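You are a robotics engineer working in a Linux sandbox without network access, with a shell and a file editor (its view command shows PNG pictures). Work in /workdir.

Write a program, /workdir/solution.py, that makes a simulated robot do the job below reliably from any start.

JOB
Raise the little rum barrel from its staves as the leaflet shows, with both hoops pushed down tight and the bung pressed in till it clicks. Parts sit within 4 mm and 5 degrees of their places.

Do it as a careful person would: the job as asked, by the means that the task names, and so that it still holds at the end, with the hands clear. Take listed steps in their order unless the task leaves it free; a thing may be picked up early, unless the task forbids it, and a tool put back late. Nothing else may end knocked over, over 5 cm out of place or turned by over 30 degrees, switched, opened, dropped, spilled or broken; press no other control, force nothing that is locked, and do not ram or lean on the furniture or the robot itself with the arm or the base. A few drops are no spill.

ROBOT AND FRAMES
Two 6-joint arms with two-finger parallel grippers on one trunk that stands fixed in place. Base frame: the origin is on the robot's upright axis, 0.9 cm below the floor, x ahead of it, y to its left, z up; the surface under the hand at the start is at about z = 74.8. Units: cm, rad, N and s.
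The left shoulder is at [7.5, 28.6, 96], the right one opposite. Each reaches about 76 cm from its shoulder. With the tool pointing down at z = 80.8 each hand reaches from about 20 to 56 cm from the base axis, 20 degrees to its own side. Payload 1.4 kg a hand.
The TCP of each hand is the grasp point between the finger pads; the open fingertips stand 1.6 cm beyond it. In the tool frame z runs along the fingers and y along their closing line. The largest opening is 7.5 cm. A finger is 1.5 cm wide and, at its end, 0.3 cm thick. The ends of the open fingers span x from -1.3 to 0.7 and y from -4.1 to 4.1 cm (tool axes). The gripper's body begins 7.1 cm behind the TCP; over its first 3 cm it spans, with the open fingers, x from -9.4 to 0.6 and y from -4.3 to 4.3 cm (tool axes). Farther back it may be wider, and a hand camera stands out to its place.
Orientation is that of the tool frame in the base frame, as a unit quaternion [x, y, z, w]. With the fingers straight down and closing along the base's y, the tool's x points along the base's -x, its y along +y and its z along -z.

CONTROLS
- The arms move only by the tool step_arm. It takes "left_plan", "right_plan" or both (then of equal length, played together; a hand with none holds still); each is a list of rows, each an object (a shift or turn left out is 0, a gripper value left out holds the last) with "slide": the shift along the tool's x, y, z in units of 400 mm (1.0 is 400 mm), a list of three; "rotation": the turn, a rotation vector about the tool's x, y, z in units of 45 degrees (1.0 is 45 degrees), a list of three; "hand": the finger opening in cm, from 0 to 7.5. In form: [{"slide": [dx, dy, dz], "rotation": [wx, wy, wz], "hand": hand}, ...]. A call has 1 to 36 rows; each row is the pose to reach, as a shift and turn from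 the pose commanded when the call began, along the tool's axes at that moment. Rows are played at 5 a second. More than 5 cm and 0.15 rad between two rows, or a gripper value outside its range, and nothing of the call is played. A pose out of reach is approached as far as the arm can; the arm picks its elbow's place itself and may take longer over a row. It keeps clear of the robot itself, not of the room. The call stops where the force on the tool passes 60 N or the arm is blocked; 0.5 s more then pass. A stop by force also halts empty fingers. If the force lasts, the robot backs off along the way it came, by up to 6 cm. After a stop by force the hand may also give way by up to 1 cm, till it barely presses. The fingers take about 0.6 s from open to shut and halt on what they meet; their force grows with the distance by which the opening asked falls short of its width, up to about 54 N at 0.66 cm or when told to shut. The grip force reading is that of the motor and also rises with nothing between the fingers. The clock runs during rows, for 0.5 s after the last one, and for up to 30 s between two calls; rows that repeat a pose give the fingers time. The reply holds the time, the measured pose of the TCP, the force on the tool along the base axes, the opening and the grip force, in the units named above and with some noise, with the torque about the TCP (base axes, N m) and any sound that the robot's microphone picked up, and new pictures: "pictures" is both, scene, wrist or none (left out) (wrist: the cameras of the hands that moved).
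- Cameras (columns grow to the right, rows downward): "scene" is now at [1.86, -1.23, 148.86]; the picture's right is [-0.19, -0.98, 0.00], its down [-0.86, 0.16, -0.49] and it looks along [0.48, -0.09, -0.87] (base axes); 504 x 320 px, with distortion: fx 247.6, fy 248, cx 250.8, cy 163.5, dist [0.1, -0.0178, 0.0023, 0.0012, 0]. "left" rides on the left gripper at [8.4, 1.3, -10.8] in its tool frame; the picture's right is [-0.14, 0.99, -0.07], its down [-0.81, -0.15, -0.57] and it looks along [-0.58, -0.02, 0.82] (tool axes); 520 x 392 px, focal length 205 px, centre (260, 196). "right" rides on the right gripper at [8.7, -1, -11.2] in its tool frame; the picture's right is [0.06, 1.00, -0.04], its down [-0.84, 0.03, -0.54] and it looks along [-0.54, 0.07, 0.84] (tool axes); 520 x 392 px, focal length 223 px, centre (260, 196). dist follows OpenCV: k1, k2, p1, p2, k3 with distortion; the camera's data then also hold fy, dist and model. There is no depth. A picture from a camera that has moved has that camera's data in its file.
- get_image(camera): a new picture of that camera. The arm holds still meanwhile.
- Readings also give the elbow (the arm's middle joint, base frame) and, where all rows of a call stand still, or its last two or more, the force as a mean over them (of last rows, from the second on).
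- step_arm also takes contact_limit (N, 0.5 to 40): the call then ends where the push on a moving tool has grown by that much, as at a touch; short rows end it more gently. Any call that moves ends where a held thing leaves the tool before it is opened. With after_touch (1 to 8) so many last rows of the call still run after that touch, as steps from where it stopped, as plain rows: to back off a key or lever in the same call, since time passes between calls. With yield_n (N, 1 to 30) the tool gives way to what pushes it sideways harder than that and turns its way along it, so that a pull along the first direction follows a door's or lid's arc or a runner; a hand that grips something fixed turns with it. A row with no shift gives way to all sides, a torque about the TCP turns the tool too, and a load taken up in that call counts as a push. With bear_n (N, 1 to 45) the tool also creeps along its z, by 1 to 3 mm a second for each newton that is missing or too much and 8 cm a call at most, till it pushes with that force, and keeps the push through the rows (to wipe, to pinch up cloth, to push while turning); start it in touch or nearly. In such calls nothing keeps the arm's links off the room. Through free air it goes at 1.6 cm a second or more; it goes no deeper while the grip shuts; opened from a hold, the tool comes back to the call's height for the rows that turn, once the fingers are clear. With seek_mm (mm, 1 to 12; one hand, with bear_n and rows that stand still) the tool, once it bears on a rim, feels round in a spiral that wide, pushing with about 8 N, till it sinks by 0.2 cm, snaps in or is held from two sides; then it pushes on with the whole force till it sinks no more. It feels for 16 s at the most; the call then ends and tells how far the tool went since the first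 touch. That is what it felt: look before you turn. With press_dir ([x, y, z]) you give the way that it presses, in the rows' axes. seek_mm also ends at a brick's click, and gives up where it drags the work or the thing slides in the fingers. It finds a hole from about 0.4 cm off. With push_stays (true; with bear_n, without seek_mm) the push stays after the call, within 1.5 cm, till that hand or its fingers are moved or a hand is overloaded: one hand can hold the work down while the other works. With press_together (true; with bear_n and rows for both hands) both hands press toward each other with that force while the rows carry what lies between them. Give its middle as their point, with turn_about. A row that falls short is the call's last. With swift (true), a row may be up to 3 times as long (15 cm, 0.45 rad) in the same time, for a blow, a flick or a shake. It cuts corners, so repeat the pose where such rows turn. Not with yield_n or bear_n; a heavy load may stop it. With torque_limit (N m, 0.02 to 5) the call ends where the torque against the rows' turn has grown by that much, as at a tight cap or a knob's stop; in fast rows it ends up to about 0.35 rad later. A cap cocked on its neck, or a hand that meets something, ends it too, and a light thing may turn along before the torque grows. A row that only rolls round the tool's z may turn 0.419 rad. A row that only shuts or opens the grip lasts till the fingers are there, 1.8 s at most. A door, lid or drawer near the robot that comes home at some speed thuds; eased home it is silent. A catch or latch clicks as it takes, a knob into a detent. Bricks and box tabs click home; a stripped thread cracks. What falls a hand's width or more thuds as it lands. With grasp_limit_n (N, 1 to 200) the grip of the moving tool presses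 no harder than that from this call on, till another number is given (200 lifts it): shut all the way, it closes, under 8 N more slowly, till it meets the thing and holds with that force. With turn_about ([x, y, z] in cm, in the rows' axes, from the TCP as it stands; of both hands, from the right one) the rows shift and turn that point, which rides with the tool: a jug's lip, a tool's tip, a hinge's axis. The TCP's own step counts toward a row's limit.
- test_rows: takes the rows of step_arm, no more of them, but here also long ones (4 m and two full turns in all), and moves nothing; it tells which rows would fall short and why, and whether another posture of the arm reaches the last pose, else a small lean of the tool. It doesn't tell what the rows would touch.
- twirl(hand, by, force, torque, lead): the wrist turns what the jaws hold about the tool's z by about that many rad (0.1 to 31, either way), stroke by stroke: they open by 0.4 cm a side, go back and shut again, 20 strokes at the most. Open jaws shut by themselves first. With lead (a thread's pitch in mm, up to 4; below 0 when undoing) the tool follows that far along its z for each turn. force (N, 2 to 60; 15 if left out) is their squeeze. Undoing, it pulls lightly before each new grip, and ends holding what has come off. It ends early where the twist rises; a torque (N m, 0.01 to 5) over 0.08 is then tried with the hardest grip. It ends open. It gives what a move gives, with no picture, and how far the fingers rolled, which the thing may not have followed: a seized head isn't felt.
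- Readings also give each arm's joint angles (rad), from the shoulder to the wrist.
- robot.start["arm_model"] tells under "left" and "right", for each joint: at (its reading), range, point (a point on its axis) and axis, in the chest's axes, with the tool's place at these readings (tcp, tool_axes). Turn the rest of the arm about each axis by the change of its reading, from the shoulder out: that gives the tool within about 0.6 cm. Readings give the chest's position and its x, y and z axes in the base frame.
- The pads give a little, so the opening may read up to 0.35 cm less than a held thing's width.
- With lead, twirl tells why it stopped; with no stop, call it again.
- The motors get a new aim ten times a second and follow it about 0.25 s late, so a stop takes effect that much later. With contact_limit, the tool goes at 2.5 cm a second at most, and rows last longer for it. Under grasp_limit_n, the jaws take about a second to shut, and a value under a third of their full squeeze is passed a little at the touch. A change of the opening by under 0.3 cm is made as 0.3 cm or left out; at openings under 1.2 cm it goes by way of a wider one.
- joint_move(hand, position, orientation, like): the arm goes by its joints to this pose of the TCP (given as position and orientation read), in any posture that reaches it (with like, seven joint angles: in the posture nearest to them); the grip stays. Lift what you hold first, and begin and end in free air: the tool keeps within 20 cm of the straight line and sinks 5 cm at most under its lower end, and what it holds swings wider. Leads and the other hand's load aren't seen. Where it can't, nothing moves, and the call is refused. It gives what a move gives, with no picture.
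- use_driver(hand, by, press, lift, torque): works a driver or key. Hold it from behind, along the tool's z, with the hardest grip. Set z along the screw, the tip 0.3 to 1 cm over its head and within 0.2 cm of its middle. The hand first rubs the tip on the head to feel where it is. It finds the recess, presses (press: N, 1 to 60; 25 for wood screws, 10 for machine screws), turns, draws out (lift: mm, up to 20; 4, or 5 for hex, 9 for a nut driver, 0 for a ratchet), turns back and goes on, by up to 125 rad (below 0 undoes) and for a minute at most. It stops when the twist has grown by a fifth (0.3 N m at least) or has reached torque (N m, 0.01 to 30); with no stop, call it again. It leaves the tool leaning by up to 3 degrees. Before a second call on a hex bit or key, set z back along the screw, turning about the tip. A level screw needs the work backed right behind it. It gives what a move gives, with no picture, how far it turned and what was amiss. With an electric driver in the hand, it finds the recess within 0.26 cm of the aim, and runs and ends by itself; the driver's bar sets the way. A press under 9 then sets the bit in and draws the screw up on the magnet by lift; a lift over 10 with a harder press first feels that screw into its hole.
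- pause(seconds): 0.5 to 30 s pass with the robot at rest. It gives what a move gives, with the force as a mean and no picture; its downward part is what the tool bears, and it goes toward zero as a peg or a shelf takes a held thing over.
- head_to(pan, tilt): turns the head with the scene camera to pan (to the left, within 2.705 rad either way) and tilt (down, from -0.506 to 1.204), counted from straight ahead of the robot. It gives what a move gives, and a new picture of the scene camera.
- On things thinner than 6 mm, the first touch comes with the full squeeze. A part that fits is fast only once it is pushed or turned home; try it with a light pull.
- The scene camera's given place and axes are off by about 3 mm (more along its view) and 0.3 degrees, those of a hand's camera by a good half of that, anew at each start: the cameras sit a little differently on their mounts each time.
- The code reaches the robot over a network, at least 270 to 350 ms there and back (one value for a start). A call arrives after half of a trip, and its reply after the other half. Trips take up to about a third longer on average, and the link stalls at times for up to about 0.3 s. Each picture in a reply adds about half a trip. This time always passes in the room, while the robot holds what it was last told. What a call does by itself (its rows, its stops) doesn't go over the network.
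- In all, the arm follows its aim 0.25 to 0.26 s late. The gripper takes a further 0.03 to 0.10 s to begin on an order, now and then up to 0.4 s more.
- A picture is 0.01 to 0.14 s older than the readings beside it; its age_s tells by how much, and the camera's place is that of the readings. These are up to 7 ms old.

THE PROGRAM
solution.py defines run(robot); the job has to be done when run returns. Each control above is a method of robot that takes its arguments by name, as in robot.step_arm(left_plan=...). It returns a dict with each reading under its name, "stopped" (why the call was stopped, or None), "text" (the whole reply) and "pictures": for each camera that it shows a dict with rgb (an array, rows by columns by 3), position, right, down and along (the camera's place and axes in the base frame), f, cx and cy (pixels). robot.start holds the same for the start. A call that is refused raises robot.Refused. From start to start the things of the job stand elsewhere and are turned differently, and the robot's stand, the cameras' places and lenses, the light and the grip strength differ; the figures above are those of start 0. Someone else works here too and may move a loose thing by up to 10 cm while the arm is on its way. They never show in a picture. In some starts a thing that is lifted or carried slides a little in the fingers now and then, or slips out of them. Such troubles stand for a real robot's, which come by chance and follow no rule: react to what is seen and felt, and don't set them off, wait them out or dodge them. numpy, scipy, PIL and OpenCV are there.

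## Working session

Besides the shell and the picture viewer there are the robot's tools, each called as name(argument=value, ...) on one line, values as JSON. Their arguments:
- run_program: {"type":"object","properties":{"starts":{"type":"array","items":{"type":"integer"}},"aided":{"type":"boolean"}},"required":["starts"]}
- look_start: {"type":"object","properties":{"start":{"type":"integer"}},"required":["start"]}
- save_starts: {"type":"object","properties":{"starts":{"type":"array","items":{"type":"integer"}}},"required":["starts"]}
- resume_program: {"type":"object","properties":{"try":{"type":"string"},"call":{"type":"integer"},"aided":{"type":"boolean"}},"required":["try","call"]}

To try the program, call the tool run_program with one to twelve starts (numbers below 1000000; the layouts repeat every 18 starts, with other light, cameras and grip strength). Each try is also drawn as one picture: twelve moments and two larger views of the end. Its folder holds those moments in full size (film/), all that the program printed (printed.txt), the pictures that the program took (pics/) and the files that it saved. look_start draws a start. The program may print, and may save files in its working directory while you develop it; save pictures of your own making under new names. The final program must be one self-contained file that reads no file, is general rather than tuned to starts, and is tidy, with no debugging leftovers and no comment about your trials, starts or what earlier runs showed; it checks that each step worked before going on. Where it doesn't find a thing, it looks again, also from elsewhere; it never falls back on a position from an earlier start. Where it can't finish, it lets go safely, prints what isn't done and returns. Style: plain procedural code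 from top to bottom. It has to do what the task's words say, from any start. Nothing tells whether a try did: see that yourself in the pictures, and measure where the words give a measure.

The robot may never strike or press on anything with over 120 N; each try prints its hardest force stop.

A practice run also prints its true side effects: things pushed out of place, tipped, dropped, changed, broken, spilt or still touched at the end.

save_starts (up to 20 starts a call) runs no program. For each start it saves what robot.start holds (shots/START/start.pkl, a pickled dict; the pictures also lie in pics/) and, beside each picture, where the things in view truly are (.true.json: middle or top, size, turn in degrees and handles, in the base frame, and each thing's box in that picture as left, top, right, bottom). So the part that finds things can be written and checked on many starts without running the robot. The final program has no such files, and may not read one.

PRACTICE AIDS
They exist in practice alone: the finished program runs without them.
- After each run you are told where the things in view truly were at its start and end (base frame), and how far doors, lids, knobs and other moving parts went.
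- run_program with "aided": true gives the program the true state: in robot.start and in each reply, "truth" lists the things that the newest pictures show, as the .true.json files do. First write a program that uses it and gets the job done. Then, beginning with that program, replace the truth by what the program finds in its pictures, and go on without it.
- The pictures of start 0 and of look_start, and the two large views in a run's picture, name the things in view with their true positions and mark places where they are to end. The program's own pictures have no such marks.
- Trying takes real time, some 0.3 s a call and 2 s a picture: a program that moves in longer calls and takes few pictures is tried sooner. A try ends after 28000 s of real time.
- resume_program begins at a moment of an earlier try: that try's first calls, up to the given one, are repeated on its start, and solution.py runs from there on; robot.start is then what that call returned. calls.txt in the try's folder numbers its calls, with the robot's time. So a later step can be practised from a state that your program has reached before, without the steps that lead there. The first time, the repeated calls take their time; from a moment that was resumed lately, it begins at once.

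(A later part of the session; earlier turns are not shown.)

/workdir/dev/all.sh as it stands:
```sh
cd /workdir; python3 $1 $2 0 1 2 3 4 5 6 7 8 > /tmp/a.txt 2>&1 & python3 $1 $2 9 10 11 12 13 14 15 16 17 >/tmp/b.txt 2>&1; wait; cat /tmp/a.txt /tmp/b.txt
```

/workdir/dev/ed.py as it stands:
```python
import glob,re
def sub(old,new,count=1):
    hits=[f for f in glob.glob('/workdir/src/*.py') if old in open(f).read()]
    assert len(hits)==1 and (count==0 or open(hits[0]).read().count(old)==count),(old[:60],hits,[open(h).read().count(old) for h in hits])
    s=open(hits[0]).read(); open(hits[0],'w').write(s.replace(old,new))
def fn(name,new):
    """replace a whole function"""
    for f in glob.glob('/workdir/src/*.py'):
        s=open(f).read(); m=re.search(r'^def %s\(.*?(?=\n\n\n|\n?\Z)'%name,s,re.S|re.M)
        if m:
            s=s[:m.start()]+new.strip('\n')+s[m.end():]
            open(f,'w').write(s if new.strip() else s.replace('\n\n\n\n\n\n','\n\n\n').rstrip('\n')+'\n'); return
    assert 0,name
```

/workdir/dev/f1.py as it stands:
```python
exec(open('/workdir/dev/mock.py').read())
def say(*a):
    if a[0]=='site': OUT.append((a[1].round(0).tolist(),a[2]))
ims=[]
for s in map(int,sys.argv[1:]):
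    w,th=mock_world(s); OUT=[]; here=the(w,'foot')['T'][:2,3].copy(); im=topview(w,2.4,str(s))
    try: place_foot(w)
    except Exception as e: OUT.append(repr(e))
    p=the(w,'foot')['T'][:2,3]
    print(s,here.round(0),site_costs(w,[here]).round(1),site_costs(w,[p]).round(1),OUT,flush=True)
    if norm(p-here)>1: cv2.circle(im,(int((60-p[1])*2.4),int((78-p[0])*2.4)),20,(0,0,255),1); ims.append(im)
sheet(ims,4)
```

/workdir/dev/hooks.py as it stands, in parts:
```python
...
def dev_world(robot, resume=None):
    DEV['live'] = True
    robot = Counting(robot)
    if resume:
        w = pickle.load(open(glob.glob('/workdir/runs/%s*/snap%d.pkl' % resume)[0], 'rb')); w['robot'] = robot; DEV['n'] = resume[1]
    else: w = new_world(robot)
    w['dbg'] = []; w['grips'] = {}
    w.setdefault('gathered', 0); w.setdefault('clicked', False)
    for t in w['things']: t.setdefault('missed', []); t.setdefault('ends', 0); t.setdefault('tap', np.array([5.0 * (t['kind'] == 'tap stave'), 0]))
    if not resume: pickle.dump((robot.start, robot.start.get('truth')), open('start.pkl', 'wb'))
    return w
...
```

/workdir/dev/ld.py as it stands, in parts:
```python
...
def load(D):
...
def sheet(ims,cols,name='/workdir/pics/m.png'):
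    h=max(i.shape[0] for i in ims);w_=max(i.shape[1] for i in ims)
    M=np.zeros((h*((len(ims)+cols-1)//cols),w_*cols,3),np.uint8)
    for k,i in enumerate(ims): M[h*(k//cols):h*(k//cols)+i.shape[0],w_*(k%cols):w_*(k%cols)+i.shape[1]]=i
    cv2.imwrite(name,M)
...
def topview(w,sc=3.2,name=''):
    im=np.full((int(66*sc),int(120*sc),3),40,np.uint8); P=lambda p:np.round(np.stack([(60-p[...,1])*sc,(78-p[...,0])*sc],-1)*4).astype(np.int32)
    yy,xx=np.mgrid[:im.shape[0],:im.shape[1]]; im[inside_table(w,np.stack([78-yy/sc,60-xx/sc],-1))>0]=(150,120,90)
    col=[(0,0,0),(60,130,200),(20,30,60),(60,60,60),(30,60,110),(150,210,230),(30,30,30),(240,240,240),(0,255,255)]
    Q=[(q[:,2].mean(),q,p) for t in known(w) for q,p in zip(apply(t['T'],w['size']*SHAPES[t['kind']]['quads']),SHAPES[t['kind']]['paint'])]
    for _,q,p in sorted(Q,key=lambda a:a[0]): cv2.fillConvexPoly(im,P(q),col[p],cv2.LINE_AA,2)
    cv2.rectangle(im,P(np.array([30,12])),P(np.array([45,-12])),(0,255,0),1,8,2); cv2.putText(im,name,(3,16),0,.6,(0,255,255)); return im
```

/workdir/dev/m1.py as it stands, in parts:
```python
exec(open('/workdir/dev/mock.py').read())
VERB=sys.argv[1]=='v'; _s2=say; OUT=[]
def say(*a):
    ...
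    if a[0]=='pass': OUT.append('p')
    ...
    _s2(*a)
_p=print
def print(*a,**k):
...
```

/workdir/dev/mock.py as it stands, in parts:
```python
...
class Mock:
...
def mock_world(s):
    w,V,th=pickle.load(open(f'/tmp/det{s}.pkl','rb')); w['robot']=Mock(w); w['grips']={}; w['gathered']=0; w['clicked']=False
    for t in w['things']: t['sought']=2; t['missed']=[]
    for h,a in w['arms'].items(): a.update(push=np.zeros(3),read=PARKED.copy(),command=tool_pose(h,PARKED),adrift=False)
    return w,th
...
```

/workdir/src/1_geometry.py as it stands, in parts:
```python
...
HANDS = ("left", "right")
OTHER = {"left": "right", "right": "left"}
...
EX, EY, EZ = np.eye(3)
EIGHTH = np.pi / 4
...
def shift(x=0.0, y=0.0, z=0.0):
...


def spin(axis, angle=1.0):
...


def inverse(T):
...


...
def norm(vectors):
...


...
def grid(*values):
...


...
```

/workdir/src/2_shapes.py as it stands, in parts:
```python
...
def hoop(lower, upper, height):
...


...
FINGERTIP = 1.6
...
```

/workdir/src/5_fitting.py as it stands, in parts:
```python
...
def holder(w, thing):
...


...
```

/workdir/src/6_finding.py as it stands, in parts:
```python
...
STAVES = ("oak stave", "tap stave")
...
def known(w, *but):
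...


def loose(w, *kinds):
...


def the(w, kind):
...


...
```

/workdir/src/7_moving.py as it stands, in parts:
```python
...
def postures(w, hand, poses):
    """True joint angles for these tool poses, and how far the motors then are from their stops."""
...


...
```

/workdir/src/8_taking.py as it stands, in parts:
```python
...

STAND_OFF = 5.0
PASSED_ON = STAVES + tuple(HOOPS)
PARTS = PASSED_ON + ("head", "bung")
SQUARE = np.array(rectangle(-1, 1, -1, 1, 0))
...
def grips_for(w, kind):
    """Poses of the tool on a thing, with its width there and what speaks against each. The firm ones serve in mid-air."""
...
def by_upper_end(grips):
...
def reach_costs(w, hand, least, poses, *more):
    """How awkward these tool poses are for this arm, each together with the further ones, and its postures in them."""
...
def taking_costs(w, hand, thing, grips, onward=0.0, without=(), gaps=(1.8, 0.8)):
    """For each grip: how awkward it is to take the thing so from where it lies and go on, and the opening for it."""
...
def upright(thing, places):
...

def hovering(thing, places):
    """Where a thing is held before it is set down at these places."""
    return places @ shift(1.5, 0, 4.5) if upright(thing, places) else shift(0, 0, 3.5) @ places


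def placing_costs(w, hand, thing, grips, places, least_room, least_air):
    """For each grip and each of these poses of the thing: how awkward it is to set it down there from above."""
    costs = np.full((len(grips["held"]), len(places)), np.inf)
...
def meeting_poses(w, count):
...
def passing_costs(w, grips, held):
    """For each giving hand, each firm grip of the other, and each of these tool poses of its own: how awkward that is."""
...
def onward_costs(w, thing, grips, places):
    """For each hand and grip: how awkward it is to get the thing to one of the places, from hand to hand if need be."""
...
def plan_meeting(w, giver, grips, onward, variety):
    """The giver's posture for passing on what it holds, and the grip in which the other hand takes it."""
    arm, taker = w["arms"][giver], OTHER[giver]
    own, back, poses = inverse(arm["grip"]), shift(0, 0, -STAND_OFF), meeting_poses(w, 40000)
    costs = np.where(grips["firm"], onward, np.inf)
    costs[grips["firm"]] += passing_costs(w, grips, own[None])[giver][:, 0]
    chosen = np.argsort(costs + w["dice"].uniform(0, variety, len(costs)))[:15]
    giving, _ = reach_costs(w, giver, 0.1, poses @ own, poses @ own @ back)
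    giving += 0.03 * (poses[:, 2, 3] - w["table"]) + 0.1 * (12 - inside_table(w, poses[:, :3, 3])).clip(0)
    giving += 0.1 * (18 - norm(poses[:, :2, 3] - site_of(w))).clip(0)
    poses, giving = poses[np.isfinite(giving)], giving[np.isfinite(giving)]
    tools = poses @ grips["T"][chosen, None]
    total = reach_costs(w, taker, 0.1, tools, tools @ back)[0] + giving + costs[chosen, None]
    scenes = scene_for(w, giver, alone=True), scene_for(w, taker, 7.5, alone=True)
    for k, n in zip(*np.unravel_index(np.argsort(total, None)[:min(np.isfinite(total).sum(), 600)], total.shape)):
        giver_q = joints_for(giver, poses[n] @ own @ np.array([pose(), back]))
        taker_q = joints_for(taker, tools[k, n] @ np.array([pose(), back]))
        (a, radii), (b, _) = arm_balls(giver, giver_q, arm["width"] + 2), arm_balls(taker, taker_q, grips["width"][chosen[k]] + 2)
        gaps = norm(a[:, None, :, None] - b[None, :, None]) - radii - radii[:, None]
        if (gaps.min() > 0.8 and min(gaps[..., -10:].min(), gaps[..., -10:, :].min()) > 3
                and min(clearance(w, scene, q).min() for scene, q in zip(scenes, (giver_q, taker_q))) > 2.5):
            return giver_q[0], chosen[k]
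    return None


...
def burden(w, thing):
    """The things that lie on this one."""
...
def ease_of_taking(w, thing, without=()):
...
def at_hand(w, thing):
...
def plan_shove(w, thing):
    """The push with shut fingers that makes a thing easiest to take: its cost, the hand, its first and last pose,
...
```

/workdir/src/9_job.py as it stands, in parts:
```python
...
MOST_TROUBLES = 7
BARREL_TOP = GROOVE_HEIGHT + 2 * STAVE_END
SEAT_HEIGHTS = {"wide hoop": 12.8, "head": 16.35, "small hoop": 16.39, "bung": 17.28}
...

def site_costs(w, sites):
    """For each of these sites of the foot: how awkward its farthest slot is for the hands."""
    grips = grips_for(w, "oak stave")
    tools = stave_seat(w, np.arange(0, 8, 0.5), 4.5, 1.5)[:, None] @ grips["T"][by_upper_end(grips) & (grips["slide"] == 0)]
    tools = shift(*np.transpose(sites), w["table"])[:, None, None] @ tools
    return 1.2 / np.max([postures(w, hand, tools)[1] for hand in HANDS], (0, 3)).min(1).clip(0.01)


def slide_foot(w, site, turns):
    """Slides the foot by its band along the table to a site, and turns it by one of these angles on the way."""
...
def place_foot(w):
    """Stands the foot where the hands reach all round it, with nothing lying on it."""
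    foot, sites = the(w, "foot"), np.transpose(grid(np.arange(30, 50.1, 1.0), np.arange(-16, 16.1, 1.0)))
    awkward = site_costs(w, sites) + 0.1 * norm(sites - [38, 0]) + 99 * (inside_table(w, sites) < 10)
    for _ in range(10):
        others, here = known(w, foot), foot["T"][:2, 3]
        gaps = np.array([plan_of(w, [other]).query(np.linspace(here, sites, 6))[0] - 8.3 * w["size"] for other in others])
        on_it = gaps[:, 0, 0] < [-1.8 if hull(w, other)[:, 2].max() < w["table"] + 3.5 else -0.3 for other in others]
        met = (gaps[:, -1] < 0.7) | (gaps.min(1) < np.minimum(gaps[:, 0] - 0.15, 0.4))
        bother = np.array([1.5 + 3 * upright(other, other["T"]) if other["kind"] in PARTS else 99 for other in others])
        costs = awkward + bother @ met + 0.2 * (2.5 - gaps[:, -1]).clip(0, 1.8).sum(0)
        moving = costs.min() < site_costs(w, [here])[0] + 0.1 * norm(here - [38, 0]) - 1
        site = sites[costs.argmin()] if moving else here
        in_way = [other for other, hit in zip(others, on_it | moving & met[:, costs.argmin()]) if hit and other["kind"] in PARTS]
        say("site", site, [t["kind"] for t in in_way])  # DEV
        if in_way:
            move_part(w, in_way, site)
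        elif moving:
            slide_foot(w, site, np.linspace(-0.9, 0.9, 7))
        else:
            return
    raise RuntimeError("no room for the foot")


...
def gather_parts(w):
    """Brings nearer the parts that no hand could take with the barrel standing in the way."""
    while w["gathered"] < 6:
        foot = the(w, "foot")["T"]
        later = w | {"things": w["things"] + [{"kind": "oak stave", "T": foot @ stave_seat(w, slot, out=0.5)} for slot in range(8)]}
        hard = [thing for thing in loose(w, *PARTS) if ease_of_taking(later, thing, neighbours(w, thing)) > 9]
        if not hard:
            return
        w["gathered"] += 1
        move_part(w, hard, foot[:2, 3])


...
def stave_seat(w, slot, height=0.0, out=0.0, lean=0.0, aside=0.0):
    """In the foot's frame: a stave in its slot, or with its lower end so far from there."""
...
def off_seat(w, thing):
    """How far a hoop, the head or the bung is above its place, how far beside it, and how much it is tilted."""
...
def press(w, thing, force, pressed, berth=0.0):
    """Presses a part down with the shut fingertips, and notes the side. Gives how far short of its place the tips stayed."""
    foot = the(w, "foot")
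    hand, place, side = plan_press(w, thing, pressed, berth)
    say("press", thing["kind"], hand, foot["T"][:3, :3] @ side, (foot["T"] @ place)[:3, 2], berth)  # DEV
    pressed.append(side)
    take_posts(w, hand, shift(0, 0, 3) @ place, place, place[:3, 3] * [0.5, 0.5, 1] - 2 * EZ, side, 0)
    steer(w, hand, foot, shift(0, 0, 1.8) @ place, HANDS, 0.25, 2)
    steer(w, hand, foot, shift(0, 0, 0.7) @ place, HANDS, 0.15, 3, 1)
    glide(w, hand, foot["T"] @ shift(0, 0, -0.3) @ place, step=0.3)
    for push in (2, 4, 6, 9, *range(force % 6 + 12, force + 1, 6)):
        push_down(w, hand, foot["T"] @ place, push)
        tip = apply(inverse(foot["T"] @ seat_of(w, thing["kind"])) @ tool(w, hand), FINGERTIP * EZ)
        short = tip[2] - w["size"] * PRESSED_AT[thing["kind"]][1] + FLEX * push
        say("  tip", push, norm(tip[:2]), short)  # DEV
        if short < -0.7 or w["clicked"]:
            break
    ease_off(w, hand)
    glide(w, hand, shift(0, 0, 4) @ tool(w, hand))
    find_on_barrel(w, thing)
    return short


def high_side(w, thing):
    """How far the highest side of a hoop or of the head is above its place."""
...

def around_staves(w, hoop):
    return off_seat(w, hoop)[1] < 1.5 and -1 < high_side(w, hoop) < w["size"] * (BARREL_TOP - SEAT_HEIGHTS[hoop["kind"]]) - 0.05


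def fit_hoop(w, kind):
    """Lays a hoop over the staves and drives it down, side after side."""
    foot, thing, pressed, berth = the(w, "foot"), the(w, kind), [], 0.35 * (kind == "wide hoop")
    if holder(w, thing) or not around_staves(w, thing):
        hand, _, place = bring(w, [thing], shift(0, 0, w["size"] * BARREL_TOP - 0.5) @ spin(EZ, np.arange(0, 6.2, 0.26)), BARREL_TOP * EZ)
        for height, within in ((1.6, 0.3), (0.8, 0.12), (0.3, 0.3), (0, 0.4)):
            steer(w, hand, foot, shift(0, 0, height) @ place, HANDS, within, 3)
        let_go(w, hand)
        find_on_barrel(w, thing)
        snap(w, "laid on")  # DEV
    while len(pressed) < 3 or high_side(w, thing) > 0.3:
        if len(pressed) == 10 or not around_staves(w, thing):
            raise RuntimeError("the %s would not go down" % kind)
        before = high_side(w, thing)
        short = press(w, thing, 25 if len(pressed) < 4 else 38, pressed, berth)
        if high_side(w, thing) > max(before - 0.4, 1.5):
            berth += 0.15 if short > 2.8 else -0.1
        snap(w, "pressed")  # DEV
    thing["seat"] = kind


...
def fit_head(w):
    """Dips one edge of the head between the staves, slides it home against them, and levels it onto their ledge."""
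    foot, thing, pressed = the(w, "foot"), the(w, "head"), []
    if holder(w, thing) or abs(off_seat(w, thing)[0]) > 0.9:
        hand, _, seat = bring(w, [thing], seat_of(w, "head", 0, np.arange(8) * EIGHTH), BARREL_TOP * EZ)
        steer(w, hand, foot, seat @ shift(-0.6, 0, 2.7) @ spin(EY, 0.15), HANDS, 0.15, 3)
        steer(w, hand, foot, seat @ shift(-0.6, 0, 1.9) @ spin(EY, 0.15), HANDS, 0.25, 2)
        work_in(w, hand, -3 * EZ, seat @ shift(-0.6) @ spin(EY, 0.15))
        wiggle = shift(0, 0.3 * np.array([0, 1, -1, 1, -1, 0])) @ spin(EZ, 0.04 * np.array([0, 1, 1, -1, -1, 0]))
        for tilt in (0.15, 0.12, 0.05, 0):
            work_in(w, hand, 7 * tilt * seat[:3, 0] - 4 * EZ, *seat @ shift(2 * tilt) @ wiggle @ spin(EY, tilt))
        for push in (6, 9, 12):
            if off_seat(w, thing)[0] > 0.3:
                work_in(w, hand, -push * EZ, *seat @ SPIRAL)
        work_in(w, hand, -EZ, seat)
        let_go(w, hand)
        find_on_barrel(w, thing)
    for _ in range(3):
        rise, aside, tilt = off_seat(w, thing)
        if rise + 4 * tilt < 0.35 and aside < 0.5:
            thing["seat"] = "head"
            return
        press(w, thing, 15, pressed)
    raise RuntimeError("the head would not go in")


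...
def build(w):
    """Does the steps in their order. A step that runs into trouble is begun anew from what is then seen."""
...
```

```bash
cd /workdir && cat > /tmp/e.py <<'E'
exec(open('/workdir/dev/ed.py').read())
fn('around_staves','''
def riding(w, hoop):
    """Whether a side of the hoop rests on the staves' tops."""
    return high_side(w, hoop) > w["size"] * (BARREL_TOP - SEAT_HEIGHTS[hoop["kind"]]) - 0.15
''')
sub('''    if holder(w, thing) or not around_staves(w, thing):''','''    if holder(w, thing) or off_seat(w, thing)[1] > 1.5 or riding(w, thing) and at_hand(w, thing):''')
sub('''        if len(pressed) == 10 or not around_staves(w, thing):''','''        if len(pressed) >= (3 if riding(w, thing) else 10):''')
sub('''        if short < -0.7 or w["clicked"]:''','''        if short < -0.7 or w["clicked"] and thing["kind"] == "bung":''')
E
python3 /tmp/e.py; sed -i "s/    for t in w\['things'\]: t.setdefault('missed'/    for a in w['arms'].values(): a.setdefault('trim', np.zeros(3))\n&/" dev/hooks.py
sed -i "s/a.update(push=np.zeros(3),/a.update(push=np.zeros(3),trim=np.zeros(3),/" dev/mock.py
sed -i "s/    if a\[0\]=='site': OUT.append((a\[1\].round(0).tolist(),a\[2\]))/&\n    if a[0]=='slide foot': OUT.append('slide %.1f %s %.1f'%a[3:])/" dev/f1.py
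cat >> dev/f1.py <<'E'
E
sed -i "s/    p=the(w,'foot')/    try: slide_foot(w,the(w,'foot')['T'][:2,3],[1.3,1.6,1.9])\n    except Exception as e: OUT.append(repr(e))\n&/" dev/f1.py
timeout 550 python3 dev/f1.py $(seq 0 17)
```

```text
0 [ 49. -12.] [4.6] [4.5] [([49.0, -12.0], []), 'slide 1.3 right 0.9']
1 [48. -3.] [2.6] [2.6] [([48.0, -3.0], []), 'slide 1.3 right 0.9']
2 [52.  3.] [13.5] [1.7] [([37.0, 4.0], ['head', 'tap stave']), ([37.0, 4.0], ['head']), ([37.0, 4.0], []), 'slide -0.9 left 0.9', ([37.0, 4.0], []), 'slide 1.3 right 1.0']
3 [45.  3.] [1.9] [2.] [([45.0, 3.0], []), 'slide 1.3 left 0.9']
4 [44. 11.] [1.9] [1.9] [([44.0, 11.0], []), 'slide 1.3 left 1.0']
5 [44. -6.] [1.9] [1.9] [([44.0, -6.0], ['oak stave']), ([44.0, -6.0], ['oak stave']), ([44.0, -6.0], []), 'slide 1.3 right 0.9']
6 [56. -3.] [120.] [1.8] [([38.0, 0.0], ['head', 'tap stave', 'oak stave']), ([38.0, 0.0], ['head', 'oak stave']), ([38.0, 0.0], ['oak stave']), ([38.0, 0.0], []), 'slide 0.9 right 0.9', ([38.0, 0.0], []), 'slide 1.3 left 1.1']
7 [ 51. -14.] [8.7] [2.6] [([47.0, -11.0], []), 'slide 0.3 right 0.9', ([47.0, -11.0], []), 'slide 1.3 right 1.2']
8 [48. 12.] [4.] [2.3] [([48.0, 4.0], []), 'slide -0.0 left 0.9', ([48.0, 4.0], []), 'slide 1.3 left 1.2']
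9 [55. 10.] [120.] [2.5] [([48.0, 10.0], []), 'slide 0.6 left 0.9', ([48.0, 10.0], []), 'slide 1.3 left 1.3']
10 [ 50. -12.] [5.5] [2.] [([45.0, -10.0], []), 'slide -0.3 right 0.8', ([45.0, -10.0], []), 'slide 1.6 right 1.2']
11 [47. -7.] [2.6] [2.6] [([47.0, -7.0], []), 'slide 1.3 right 0.9']
12 [51. -9.] [4.1] [1.8] [([38.0, 0.0], ['head', 'oak stave']), ([38.0, 0.0], ['oak stave']), ([38.0, 0.0], []), 'slide 0.9 right 0.9', ([38.0, -0.0], []), 'slide 1.3 left 1.1']
13 [ 57. -16.] [120.] [4.4] [([48.0, -15.0], []), 'slide 0.6 right 0.9', ([48.0, -15.0], []), 'slide 1.3 right 1.1']
14 [59. -0.] [120.] [3.] [([47.0, -2.0], []), 'slide -0.0 right 1.0', ([47.0, -2.0], []), 'slide 1.3 right 1.1']
15 [42. -2.] [1.9] [1.9] [([42.0, -2.0], []), 'slide 1.3 right 1.0']
16 [41.  0.] [1.8] [1.8] [([41.0, 0.0], []), 'slide 1.3 left 1.1']
17 [52. -8.] [10.1] [2.2] [([46.0, -2.0], []), 'slide 0.6 right 0.8', ([46.0, -2.0], []), 'slide 1.3 right 1.1']
```

```bash
cd /workdir && cat > /tmp/a.py <<'E'
exec(open('/workdir/dev/mock.py').read())
w,th=mock_world(13)
ys=np.arange(-22,1,2.0); print('   ',ys)
for x in range(32,52,2): print(x,site_costs(w,np.c_[0*ys+x,ys]).round(1))
E
python3 /tmp/a.py; (timeout 560 python3 dev/m1.py q 13 0 11 2 > /tmp/a.txt 2>&1 & timeout 560 python3 dev/m1.py q 6 9 14 12 >/tmp/b.txt 2>&1; wait; cat /tmp/a.txt /tmp/b.txt)
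```

```text
    [-22. -20. -18. -16. -14. -12. -10.  -8.  -6.  -4.  -2.   0.]
32 [2.4 2.3 2.2 2.1 2.  1.9 1.9 1.8 1.7 1.7 1.5 1.5]
34 [2.3 2.2 2.1 2.1 2.  1.9 1.8 1.7 1.7 1.5 1.5 1.6]
36 [2.4 2.1 2.  2.  1.8 1.8 1.6 1.7 1.6 1.6 1.6 1.7]
38 [2.7 2.1 1.9 1.9 1.8 1.7 1.6 1.6 1.7 1.7 1.7 1.8]
40 [3.6 2.5 2.  1.7 1.7 1.7 1.6 1.7 1.7 1.7 1.8 1.8]
42 [5.5 3.4 2.5 2.  1.8 1.8 1.8 1.7 1.7 1.8 1.8 1.8]
44 [7.3 5.4 3.5 2.6 2.1 1.8 1.9 1.9 1.8 1.8 1.8 1.9]
46 [9.2 6.7 5.  3.7 2.8 2.2 1.9 2.  2.1 1.9 1.9 1.9]
48 [13.4  8.7  6.   4.5  3.7  3.   2.5  2.1  2.1  2.2  2.1  2.4]
50 [30.5 22.8  7.8  7.5  6.5  4.2  3.1  2.6  2.6  2.8  3.1  3.5]
13 63s 509 |foot |1 p |2 p |3 p p |4 p |5 p |6 [no hand can bring the oak stave to its place bring/fetch] |6 [no hand can bring the oak stave to its place bring/fetch] |6 [no hand can bring the oak stave to its place bring/fetch] |6 set:oak 36,11 p |7 p p |8 p |wide [no hand can bring the wide hoop to its place bring/fetch] |wide [no hand can bring the wide hoop to its place bring/fetch] |wide [no hand can bring the wide hoop to its place bring/fetch] |wide set:wide40,15 |head |smal |bung []
0 55s 529 |foot set:oak 46,40 p set:oak 50,20 |1 p |2 p |3 p |4 p |5 p |6 p p |7 p p |8 p p p |wide |head |smal |bung []
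11 50s 541 |foot p set:oak 47,43 p set:oak 49,21 |1 p p |2 p |3 p |4 p |5 p |6 p p |7 p p |8 p p p |wide |head |smal |bung []
2 39s 490 |foot p set:tap 55,-30 set:head37,44 |1 p |2 p |3 p |4 p |5 p |6 p |7 p |8 p |wide |head |smal |bung []
6 61s 525 |foot set:tap 41,44 set:head47,-46 p set:oak 27,43 |1 p |2 p p |3 p |4 p |5 p p |6 p |7 [no hand can bring the oak stave to its place bring/fetch] |7 [no hand can bring the oak stave to its place bring/fetch] |7 p |8 p |wide |head |smal |bung []
9 39s 480 |foot |1 p p |2 p |3 p |4 p p |5 p p |6 p p |7 p p |8 p p |wide |head [out of the left arm's reach steer/glide] |head [out of the left arm's reach steer/glide] |head [out of the left arm's reach steer/glide] |head set:head37,38 [out of the left arm's reach steer/glide] ['head']
14 41s 507 |foot |1 p p |2 p |3 p |4 p p |5 p p |6 p p |7 p p |8 p |wide |head |smal |bung []
12 44s 482 |foot set:head29,-47 p set:oak 41,34 |1 p |2 p |3 p |4 p |5 p |6 p |7 p |8 p |wide |head |smal |bung []
```

```bash
cd /workdir && cat > /tmp/a.py <<'E'
exec(open('/workdir/dev/mock.py').read())
w,th=mock_world(13)
bearing, lean, slant, yaw = grid(np.arange(8)*EIGHTH, [-0.1, 0, 0.1, 0.2], np.arange(-0.45, 0.5, 0.15), np.arange(-0.9, 1, 0.3))
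out = spin(EZ, bearing)[:, :3, 0]
tools = shift(*(5.5*out+17.9*EZ).T) @ spin(EZ, bearing) @ spin(EY, np.pi + lean) @ spin(EX, slant) @ spin(EZ, yaw) @ shift(0, 0, -FINGERTIP)
own = 3 * abs(lean) + 4 * slant ** 2 + 0.7 * yaw ** 2
def c(x,y):
    F=shift(x,y,w['table'])
    C=np.min([reach_costs(w,h,0.06,*(F@shift(0,0,u)@tools for u in (0,-1.5,3)))[0]+own for h in HANDS],0).reshape(8,-1).min(1)
    return '%4.1f/%d'%(C[np.isfinite(C)].max() if np.isfinite(C).any() else 99,np.isinf(C).sum())
ys=np.arange(-18,1,3.0); print('   ',ys, w['table'])
for x in range(32,52,2): print(x,*[c(x,y) for y in ys])
E
python3 /tmp/a.py
```

```text
    [-18. -15. -12.  -9.  -6.  -3.   0.] 73.302672580081
32  0.7/0  0.8/0  0.7/0  0.6/0  0.4/0  0.5/0  0.6/0
34  0.7/0  0.8/0  0.7/0  0.6/0  0.5/0  0.6/0  0.7/0
36  0.7/0  0.8/0  0.9/0  0.6/0  0.7/0  0.7/0  0.8/0
38  0.8/0  0.8/0  0.9/0  0.7/0  0.8/0  0.8/0  1.0/0
40  0.8/0  0.8/0  0.8/0  0.8/0  0.9/0  1.0/0  1.1/0
42  0.8/0  0.9/0  1.0/0  1.0/0  1.1/0  1.2/0  1.5/0
44  1.2/0  1.2/0  1.2/0  1.2/0  1.4/0  1.6/0  1.9/0
46  1.6/0  1.6/0  1.6/0  1.7/0  1.9/0  2.1/0  2.5/0
48  2.4/0  2.2/0  2.2/0  2.4/0  1.1/1  1.0/1  0.8/1
50  1.7/1  2.2/1  2.4/1  1.8/1  1.3/1  1.1/1  1.1/1
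```

```bash
cd /workdir && cat > /tmp/e.py <<'E'
exec(open('/workdir/dev/ed.py').read())
fn('site_costs','''
def site_costs(w, sites):
    """For each of these sites of the foot: how awkward its farthest slot and the barrel's top are for the hands."""
    grips = grips_for(w, "oak stave")
    tools = stave_seat(w, np.arange(0, 8, 0.5), 4.5, 1.5)[:, None] @ grips["T"][by_upper_end(grips) & (grips["slide"] == 0)]
    tools = shift(*sites.T, w["table"])[:, None, None] @ tools
    room = np.max([postures(w, hand, tools)[1] for hand in HANDS], (0, 3)).min(1)
    return 1.2 / room.clip(0.01) + 0.1 * norm(sites - [38, 0]) + 0.6 * (sites[:, 0] - 43).clip(0)
''')
sub('''site_costs(w, sites) + 0.1 * norm(sites - [38, 0]) + 99''','''site_costs(w, sites) + 99''')
sub('''site_costs(w, [here])[0] + 0.1 * norm(here - [38, 0]) - 1''','''site_costs(w, here[None])[0] - 1.3''')
fn('hovering','''
def hovering(thing, places):
    """Where a thing is held before it is set down at these places."""
    if upright(thing, places):
        return places @ shift(1.5, 0, 4.5)
    return shift(0, 0, 3.5) @ places @ spin(EY, HEAD_DIP * (thing["kind"] == "head"))
''')
sub('''STAND_OFF = 5.0
''','''STAND_OFF = 5.0
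HEAD_DIP = 0.15       # the tilt at which the head goes in between the staves
''')
sub('''spin(EY, 0.15)''','''spin(EY, HEAD_DIP)''',3)
sub('''for tilt in (0.15, 0.12, 0.05, 0):''','''for tilt in (HEAD_DIP, 0.12, 0.05, 0):''')
E
python3 /tmp/e.py; timeout 575 sh dev/all.sh dev/m1.py q
```

```text
0 53s 561 |foot p p set:oak 34,-43 p set:tap 46,42 set:head34,15 |1 p |2 p |3 p |4 p |5 p p |6 p p |7 p |8 p p |wide |head |smal |bung []
1 53s 473 |foot p set:oak 48,46 |1 p |2 p |3 p |4 p |5 p |6 p |7 p p |8 p |wide |head |smal |bung []
2 45s 496 |foot p set:tap 55,-30 set:head39,44 |1 p |2 p |3 p |4 p |5 p |6 p |7 p |8 p |wide |head |smal |bung []
3 42s 481 |foot |1 |2 p |3 p |4 p p |5 p p |6 p p |7 p p |8 p |wide |head |smal |bung []
4 49s 519 |foot p set:oak 40,-32 |1 p |2 p |3 p |4 p p |5 p p |6 p p |7 p p |8 p p |wide |head |smal |bung []
5 51s 490 |foot set:oak 38,-45 set:oak 52,-29 |1 p |2 p |3 p p |4 p p |5 p |6 p |7 p |8 p |wide |head |smal |bung []
6 76s 545 |foot set:tap 41,44 set:head48,-46 p set:oak 27,20 |1 p |2 p p |3 p |4 p |5 p p |6 p p [no hand can bring the oak stave to its place bring/fetch] |6 p |7 p |8 p |wide |head |smal |bung []
7 43s 501 |foot set:head41,-47 |1 p |2 p p |3 p p |4 p |5 p p |6 p p |7 p |8 p |wide |head |smal |bung []
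8 48s 499 |foot set:oak 48,-34 set:head30,47 |1 p |2 p |3 p |4 p |5 p |6 p |7 p p |8 p p |wide |head |smal |bung []
9 45s 532 |foot set:head26,47 |1 p p |2 p |3 p |4 p p |5 p p |6 p p |7 p p |8 p p |wide |head |smal |bung []
10 36s 304 |foot |1 p |2 p |3 p p |4 p p |5 p p |6 p |7 p p |8 [no hand could take the oak stave as it lay bring/fetch] |8 [no hand could take the oak stave as it lay bring/fetch] |8 [no hand could take the oak stave as it lay bring/fetch] |8 [no hand could take the oak stave as it lay bring/fetch] ['stave 8']
11 44s 456 |foot set:head33,40 |1 |2 |3 p |4 p p p |5 p |6 p |7 p |8 p |wide |head |smal |bung []
12 50s 518 |foot set:head29,-47 p set:oak 46,38 |1 p |2 p |3 p |4 p p |5 p p p |6 p |7 p |8 p |wide |head |smal |bung []
13 64s 538 |foot set:head32,0 |1 p |2 p |3 p p |4 p |5 p |6 [no hand can bring the oak stave to its place bring/fetch] |6 [no hand can bring the oak stave to its place bring/fetch] |6 [no hand can bring the oak stave to its place bring/fetch] |6 p p set:oak 38,11 p |7 p p |8 p |wide |head |smal |bung []
14 65s 538 |foot sho:head32,0 set:head35,-47 set:oak 35,30 set:oak 39,47 |1 p p |2 p |3 p |4 p p p |5 p |6 p p p |7 |8 p |wide |head |smal |bung []
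15 52s 503 |foot |1 p p |2 p |3 p |4 p |5 p p p |6 p p |7 p p |8 p p |wide |head |smal |bung []
16 52s 491 |foot |1 p |2 p p |3 |4 |5 p p |6 p p |7 p p p p |8 p p |wide |head |smal |bung []
17 55s 507 |foot set:oak 45,-43 set:head37,42 |1 p |2 p p |3 |4 p |5 p |6 p |7 p p p |8 p |wide |head |smal |bung []
```

```bash
cd /workdir && cat > /tmp/a.py <<'E'
exec(open('/workdir/dev/mock.py').read())
VERB=False
s=int(sys.argv[1])
w,th=mock_world(s); im=[topview(w,3,str(s))]; MOST_TROUBLES=0; build(w); im.append(topview(w,3))
sheet(im,2,'/tmp/m%d.png'%s); w['robot']=None; w['grips']={}; pickle.dump(w,open('/tmp/w%d.pkl'%s,'wb'))
E
python3 /tmp/a.py 10 & python3 /tmp/a.py 13; wait; python3 -c "
import cv2,numpy as np; cv2.imwrite('/workdir/pics/m.png',np.vstack([cv2.imread('/tmp/m10.png'),cv2.imread('/tmp/m13.png')]))"
```

```text
Trouble: no hand could take the oak stave as it lay
Trouble: no hand can bring the oak stave to its place
```

View /workdir/pics/m.png

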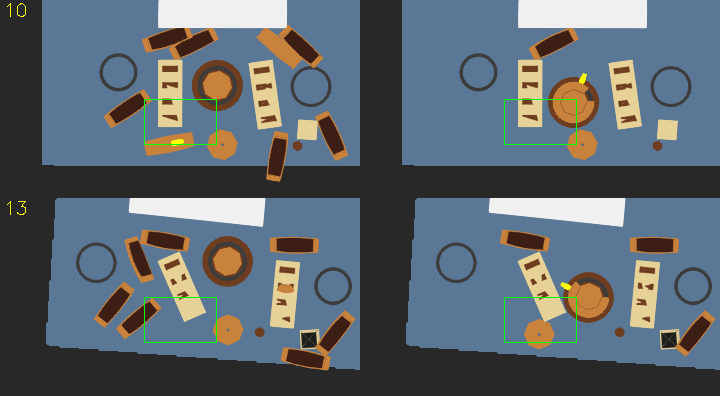

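```bash
cd /workdir && cat > /tmp/b.py <<'E'
exec(open('/workdir/dev/mock.py').read())
w=pickle.load(open('/tmp/w10.pkl','rb')); w['robot']=Mock(w)
t=loose(w,'oak stave')[0]; g=grips_for(w,'oak stave'); print(t['T'].round(2), ease_of_taking(w,t), t['missed'], burden(w,t))
on=onward_costs(w,t,g,(the(w,'foot')['T']@stave_seat(w,7))[None])
for h in HANDS:
    c=taking_costs(w,h,t,g,0)[0]; k=np.argsort(c)[:4]; print(h,c[k],on[h][k],taking_costs(w,h,t,g,on[h])[0].min())
print(plan_shove(w,t)[0])
w=pickle.load(open('/tmp/w13.pkl','rb')); w['robot']=Mock(w)
h=[h for h in HANDS if w['arms'][h]['held']][0]; t=w['arms'][h]['held']; g=grips_for(w,'oak stave')
on=onward_costs(w,t,g,(the(w,'foot')['T']@stave_seat(w,5))[None]); own=inverse(w['arms'][h]['grip']); print(h,own.round(2))
pc=passing_costs(w,g,own[None])[h][:,0]; c=on[OTHER[h]][g['firm']]+pc; k=np.argsort(c)[:15]; print(c[k],pc[k],np.isfinite(c).sum())
poses=meeting_poses(w,40000); back=shift(0,0,-5); giv=reach_costs(w,h,.1,poses@own,poses@own@back)[0]; poses=poses[np.isfinite(giv)]; print(len(poses))
tools=poses@g['T'][g['firm']][k,None]; print(np.isfinite(reach_costs(w,OTHER[h],.1,tools,tools@back)[0]).sum(1))
E
python3 /tmp/b.py
```

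```text
[[ 0.1  -0.89 -0.44 63.68]
 [ 0.05 -0.44  0.9  -4.33]
 [-0.99 -0.11  0.   74.91]
 [ 0.    0.    0.    1.  ]] inf [] []
0 placing [ inf 0.64]
left [inf inf inf inf] [inf inf inf inf] inf
right [inf inf inf inf] [inf inf inf inf] inf
inf
0 placing [ inf 0.63]
right [[-0.    0.    1.   -1.14]
 [-0.    1.   -0.    0.  ]
 [-1.   -0.   -0.   -4.14]
 [ 0.    0.    0.    1.  ]]
[4.67 4.96 5.21 5.49 5.55 5.77 5.97 5.99 6.29 7.51 7.51 7.52 7.53 7.54 7.57] [1.97 2.24 2.8  2.87 3.13 3.04 3.   2.71 3.87 1.67 1.65 1.65 1.71 1.68 3.12] 38
3216
[688 100 674 693 110  13  35 124  15 568 604 627 538 649 152]
```

```bash
cd /workdir && cat > /tmp/e.py <<'E'
exec(open('/workdir/dev/ed.py').read())
sub('''    for k, n in zip(*np.unravel_index(np.argsort(total, None)[:min(np.isfinite(total).sum(), 600)], total.shape)):''','''    total[total.argsort().argsort() > 80] = np.inf
    for k, n in zip(*np.unravel_index(np.argsort(total, None)[:np.isfinite(total).sum()], total.shape)):''')
sub('''[{"kind": "oak stave", "T": foot @ stave_seat''','''[{"kind": "tap stave", "T": foot @ stave_seat''')
E
python3 /tmp/e.py; cat > /tmp/b.py <<'E'
exec(open('/workdir/dev/mock.py').read())
w=pickle.load(open('/tmp/w10.pkl','rb')); w['robot']=Mock(w)
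t=loose(w,'oak stave')[0]; g=grips_for(w,'oak stave')
for o in known(w,t): print(o['kind'],o['T'][:3,3].round(0),ease_of_taking(w,t,[o]))
print(ease_of_taking(w,t,[o for o in known(w,t) if o['kind'] in STAVES]))
E
python3 /tmp/b.py;  (timeout 400 python3 dev/m1.py q 13 > /tmp/a.txt 2>&1 & timeout 400 python3 dev/m1.py q 10 >/tmp/b.txt 2>&1; wait; cat /tmp/a.txt /tmp/b.txt)
```

```text
foot [ 44. -11.  74.] inf
leaflet [ 69. -14.  75.] inf
stave block [47.  3. 76.] 3.279839773849425
stave block [ 47. -28.  76.] inf
head [ 30. -14.  74.] inf
tap stave [ 50. -13.  84.] 7.548148099484189
oak stave [38. -9. 84.] inf
oak stave [42. -6. 84.] inf
oak stave [ 42. -17.  84.] inf
oak stave [49. -9. 84.] inf
oak stave [ 39. -13.  84.] inf
oak stave [46. -5. 84.] inf
bung block [ 35. -42.  75.] inf
wide hoop [ 49. -44.  74.] inf
small hoop [54. 21. 74.] inf
bung [ 29. -39.  74.] inf
5.782867099936225
13 58s 534 |foot set:head32,0 |1 p |2 p |3 p p |4 p |5 p |6 p p p p |7 p p |8 p |wide |head |smal |bung []
10 68s 569 |foot p p set:oak 46,33 p set:oak 34,17 |1 p |2 p |3 p |4 p |5 p p |6 p |7 p p |8 p p p p |wide |head |smal |bung []
```

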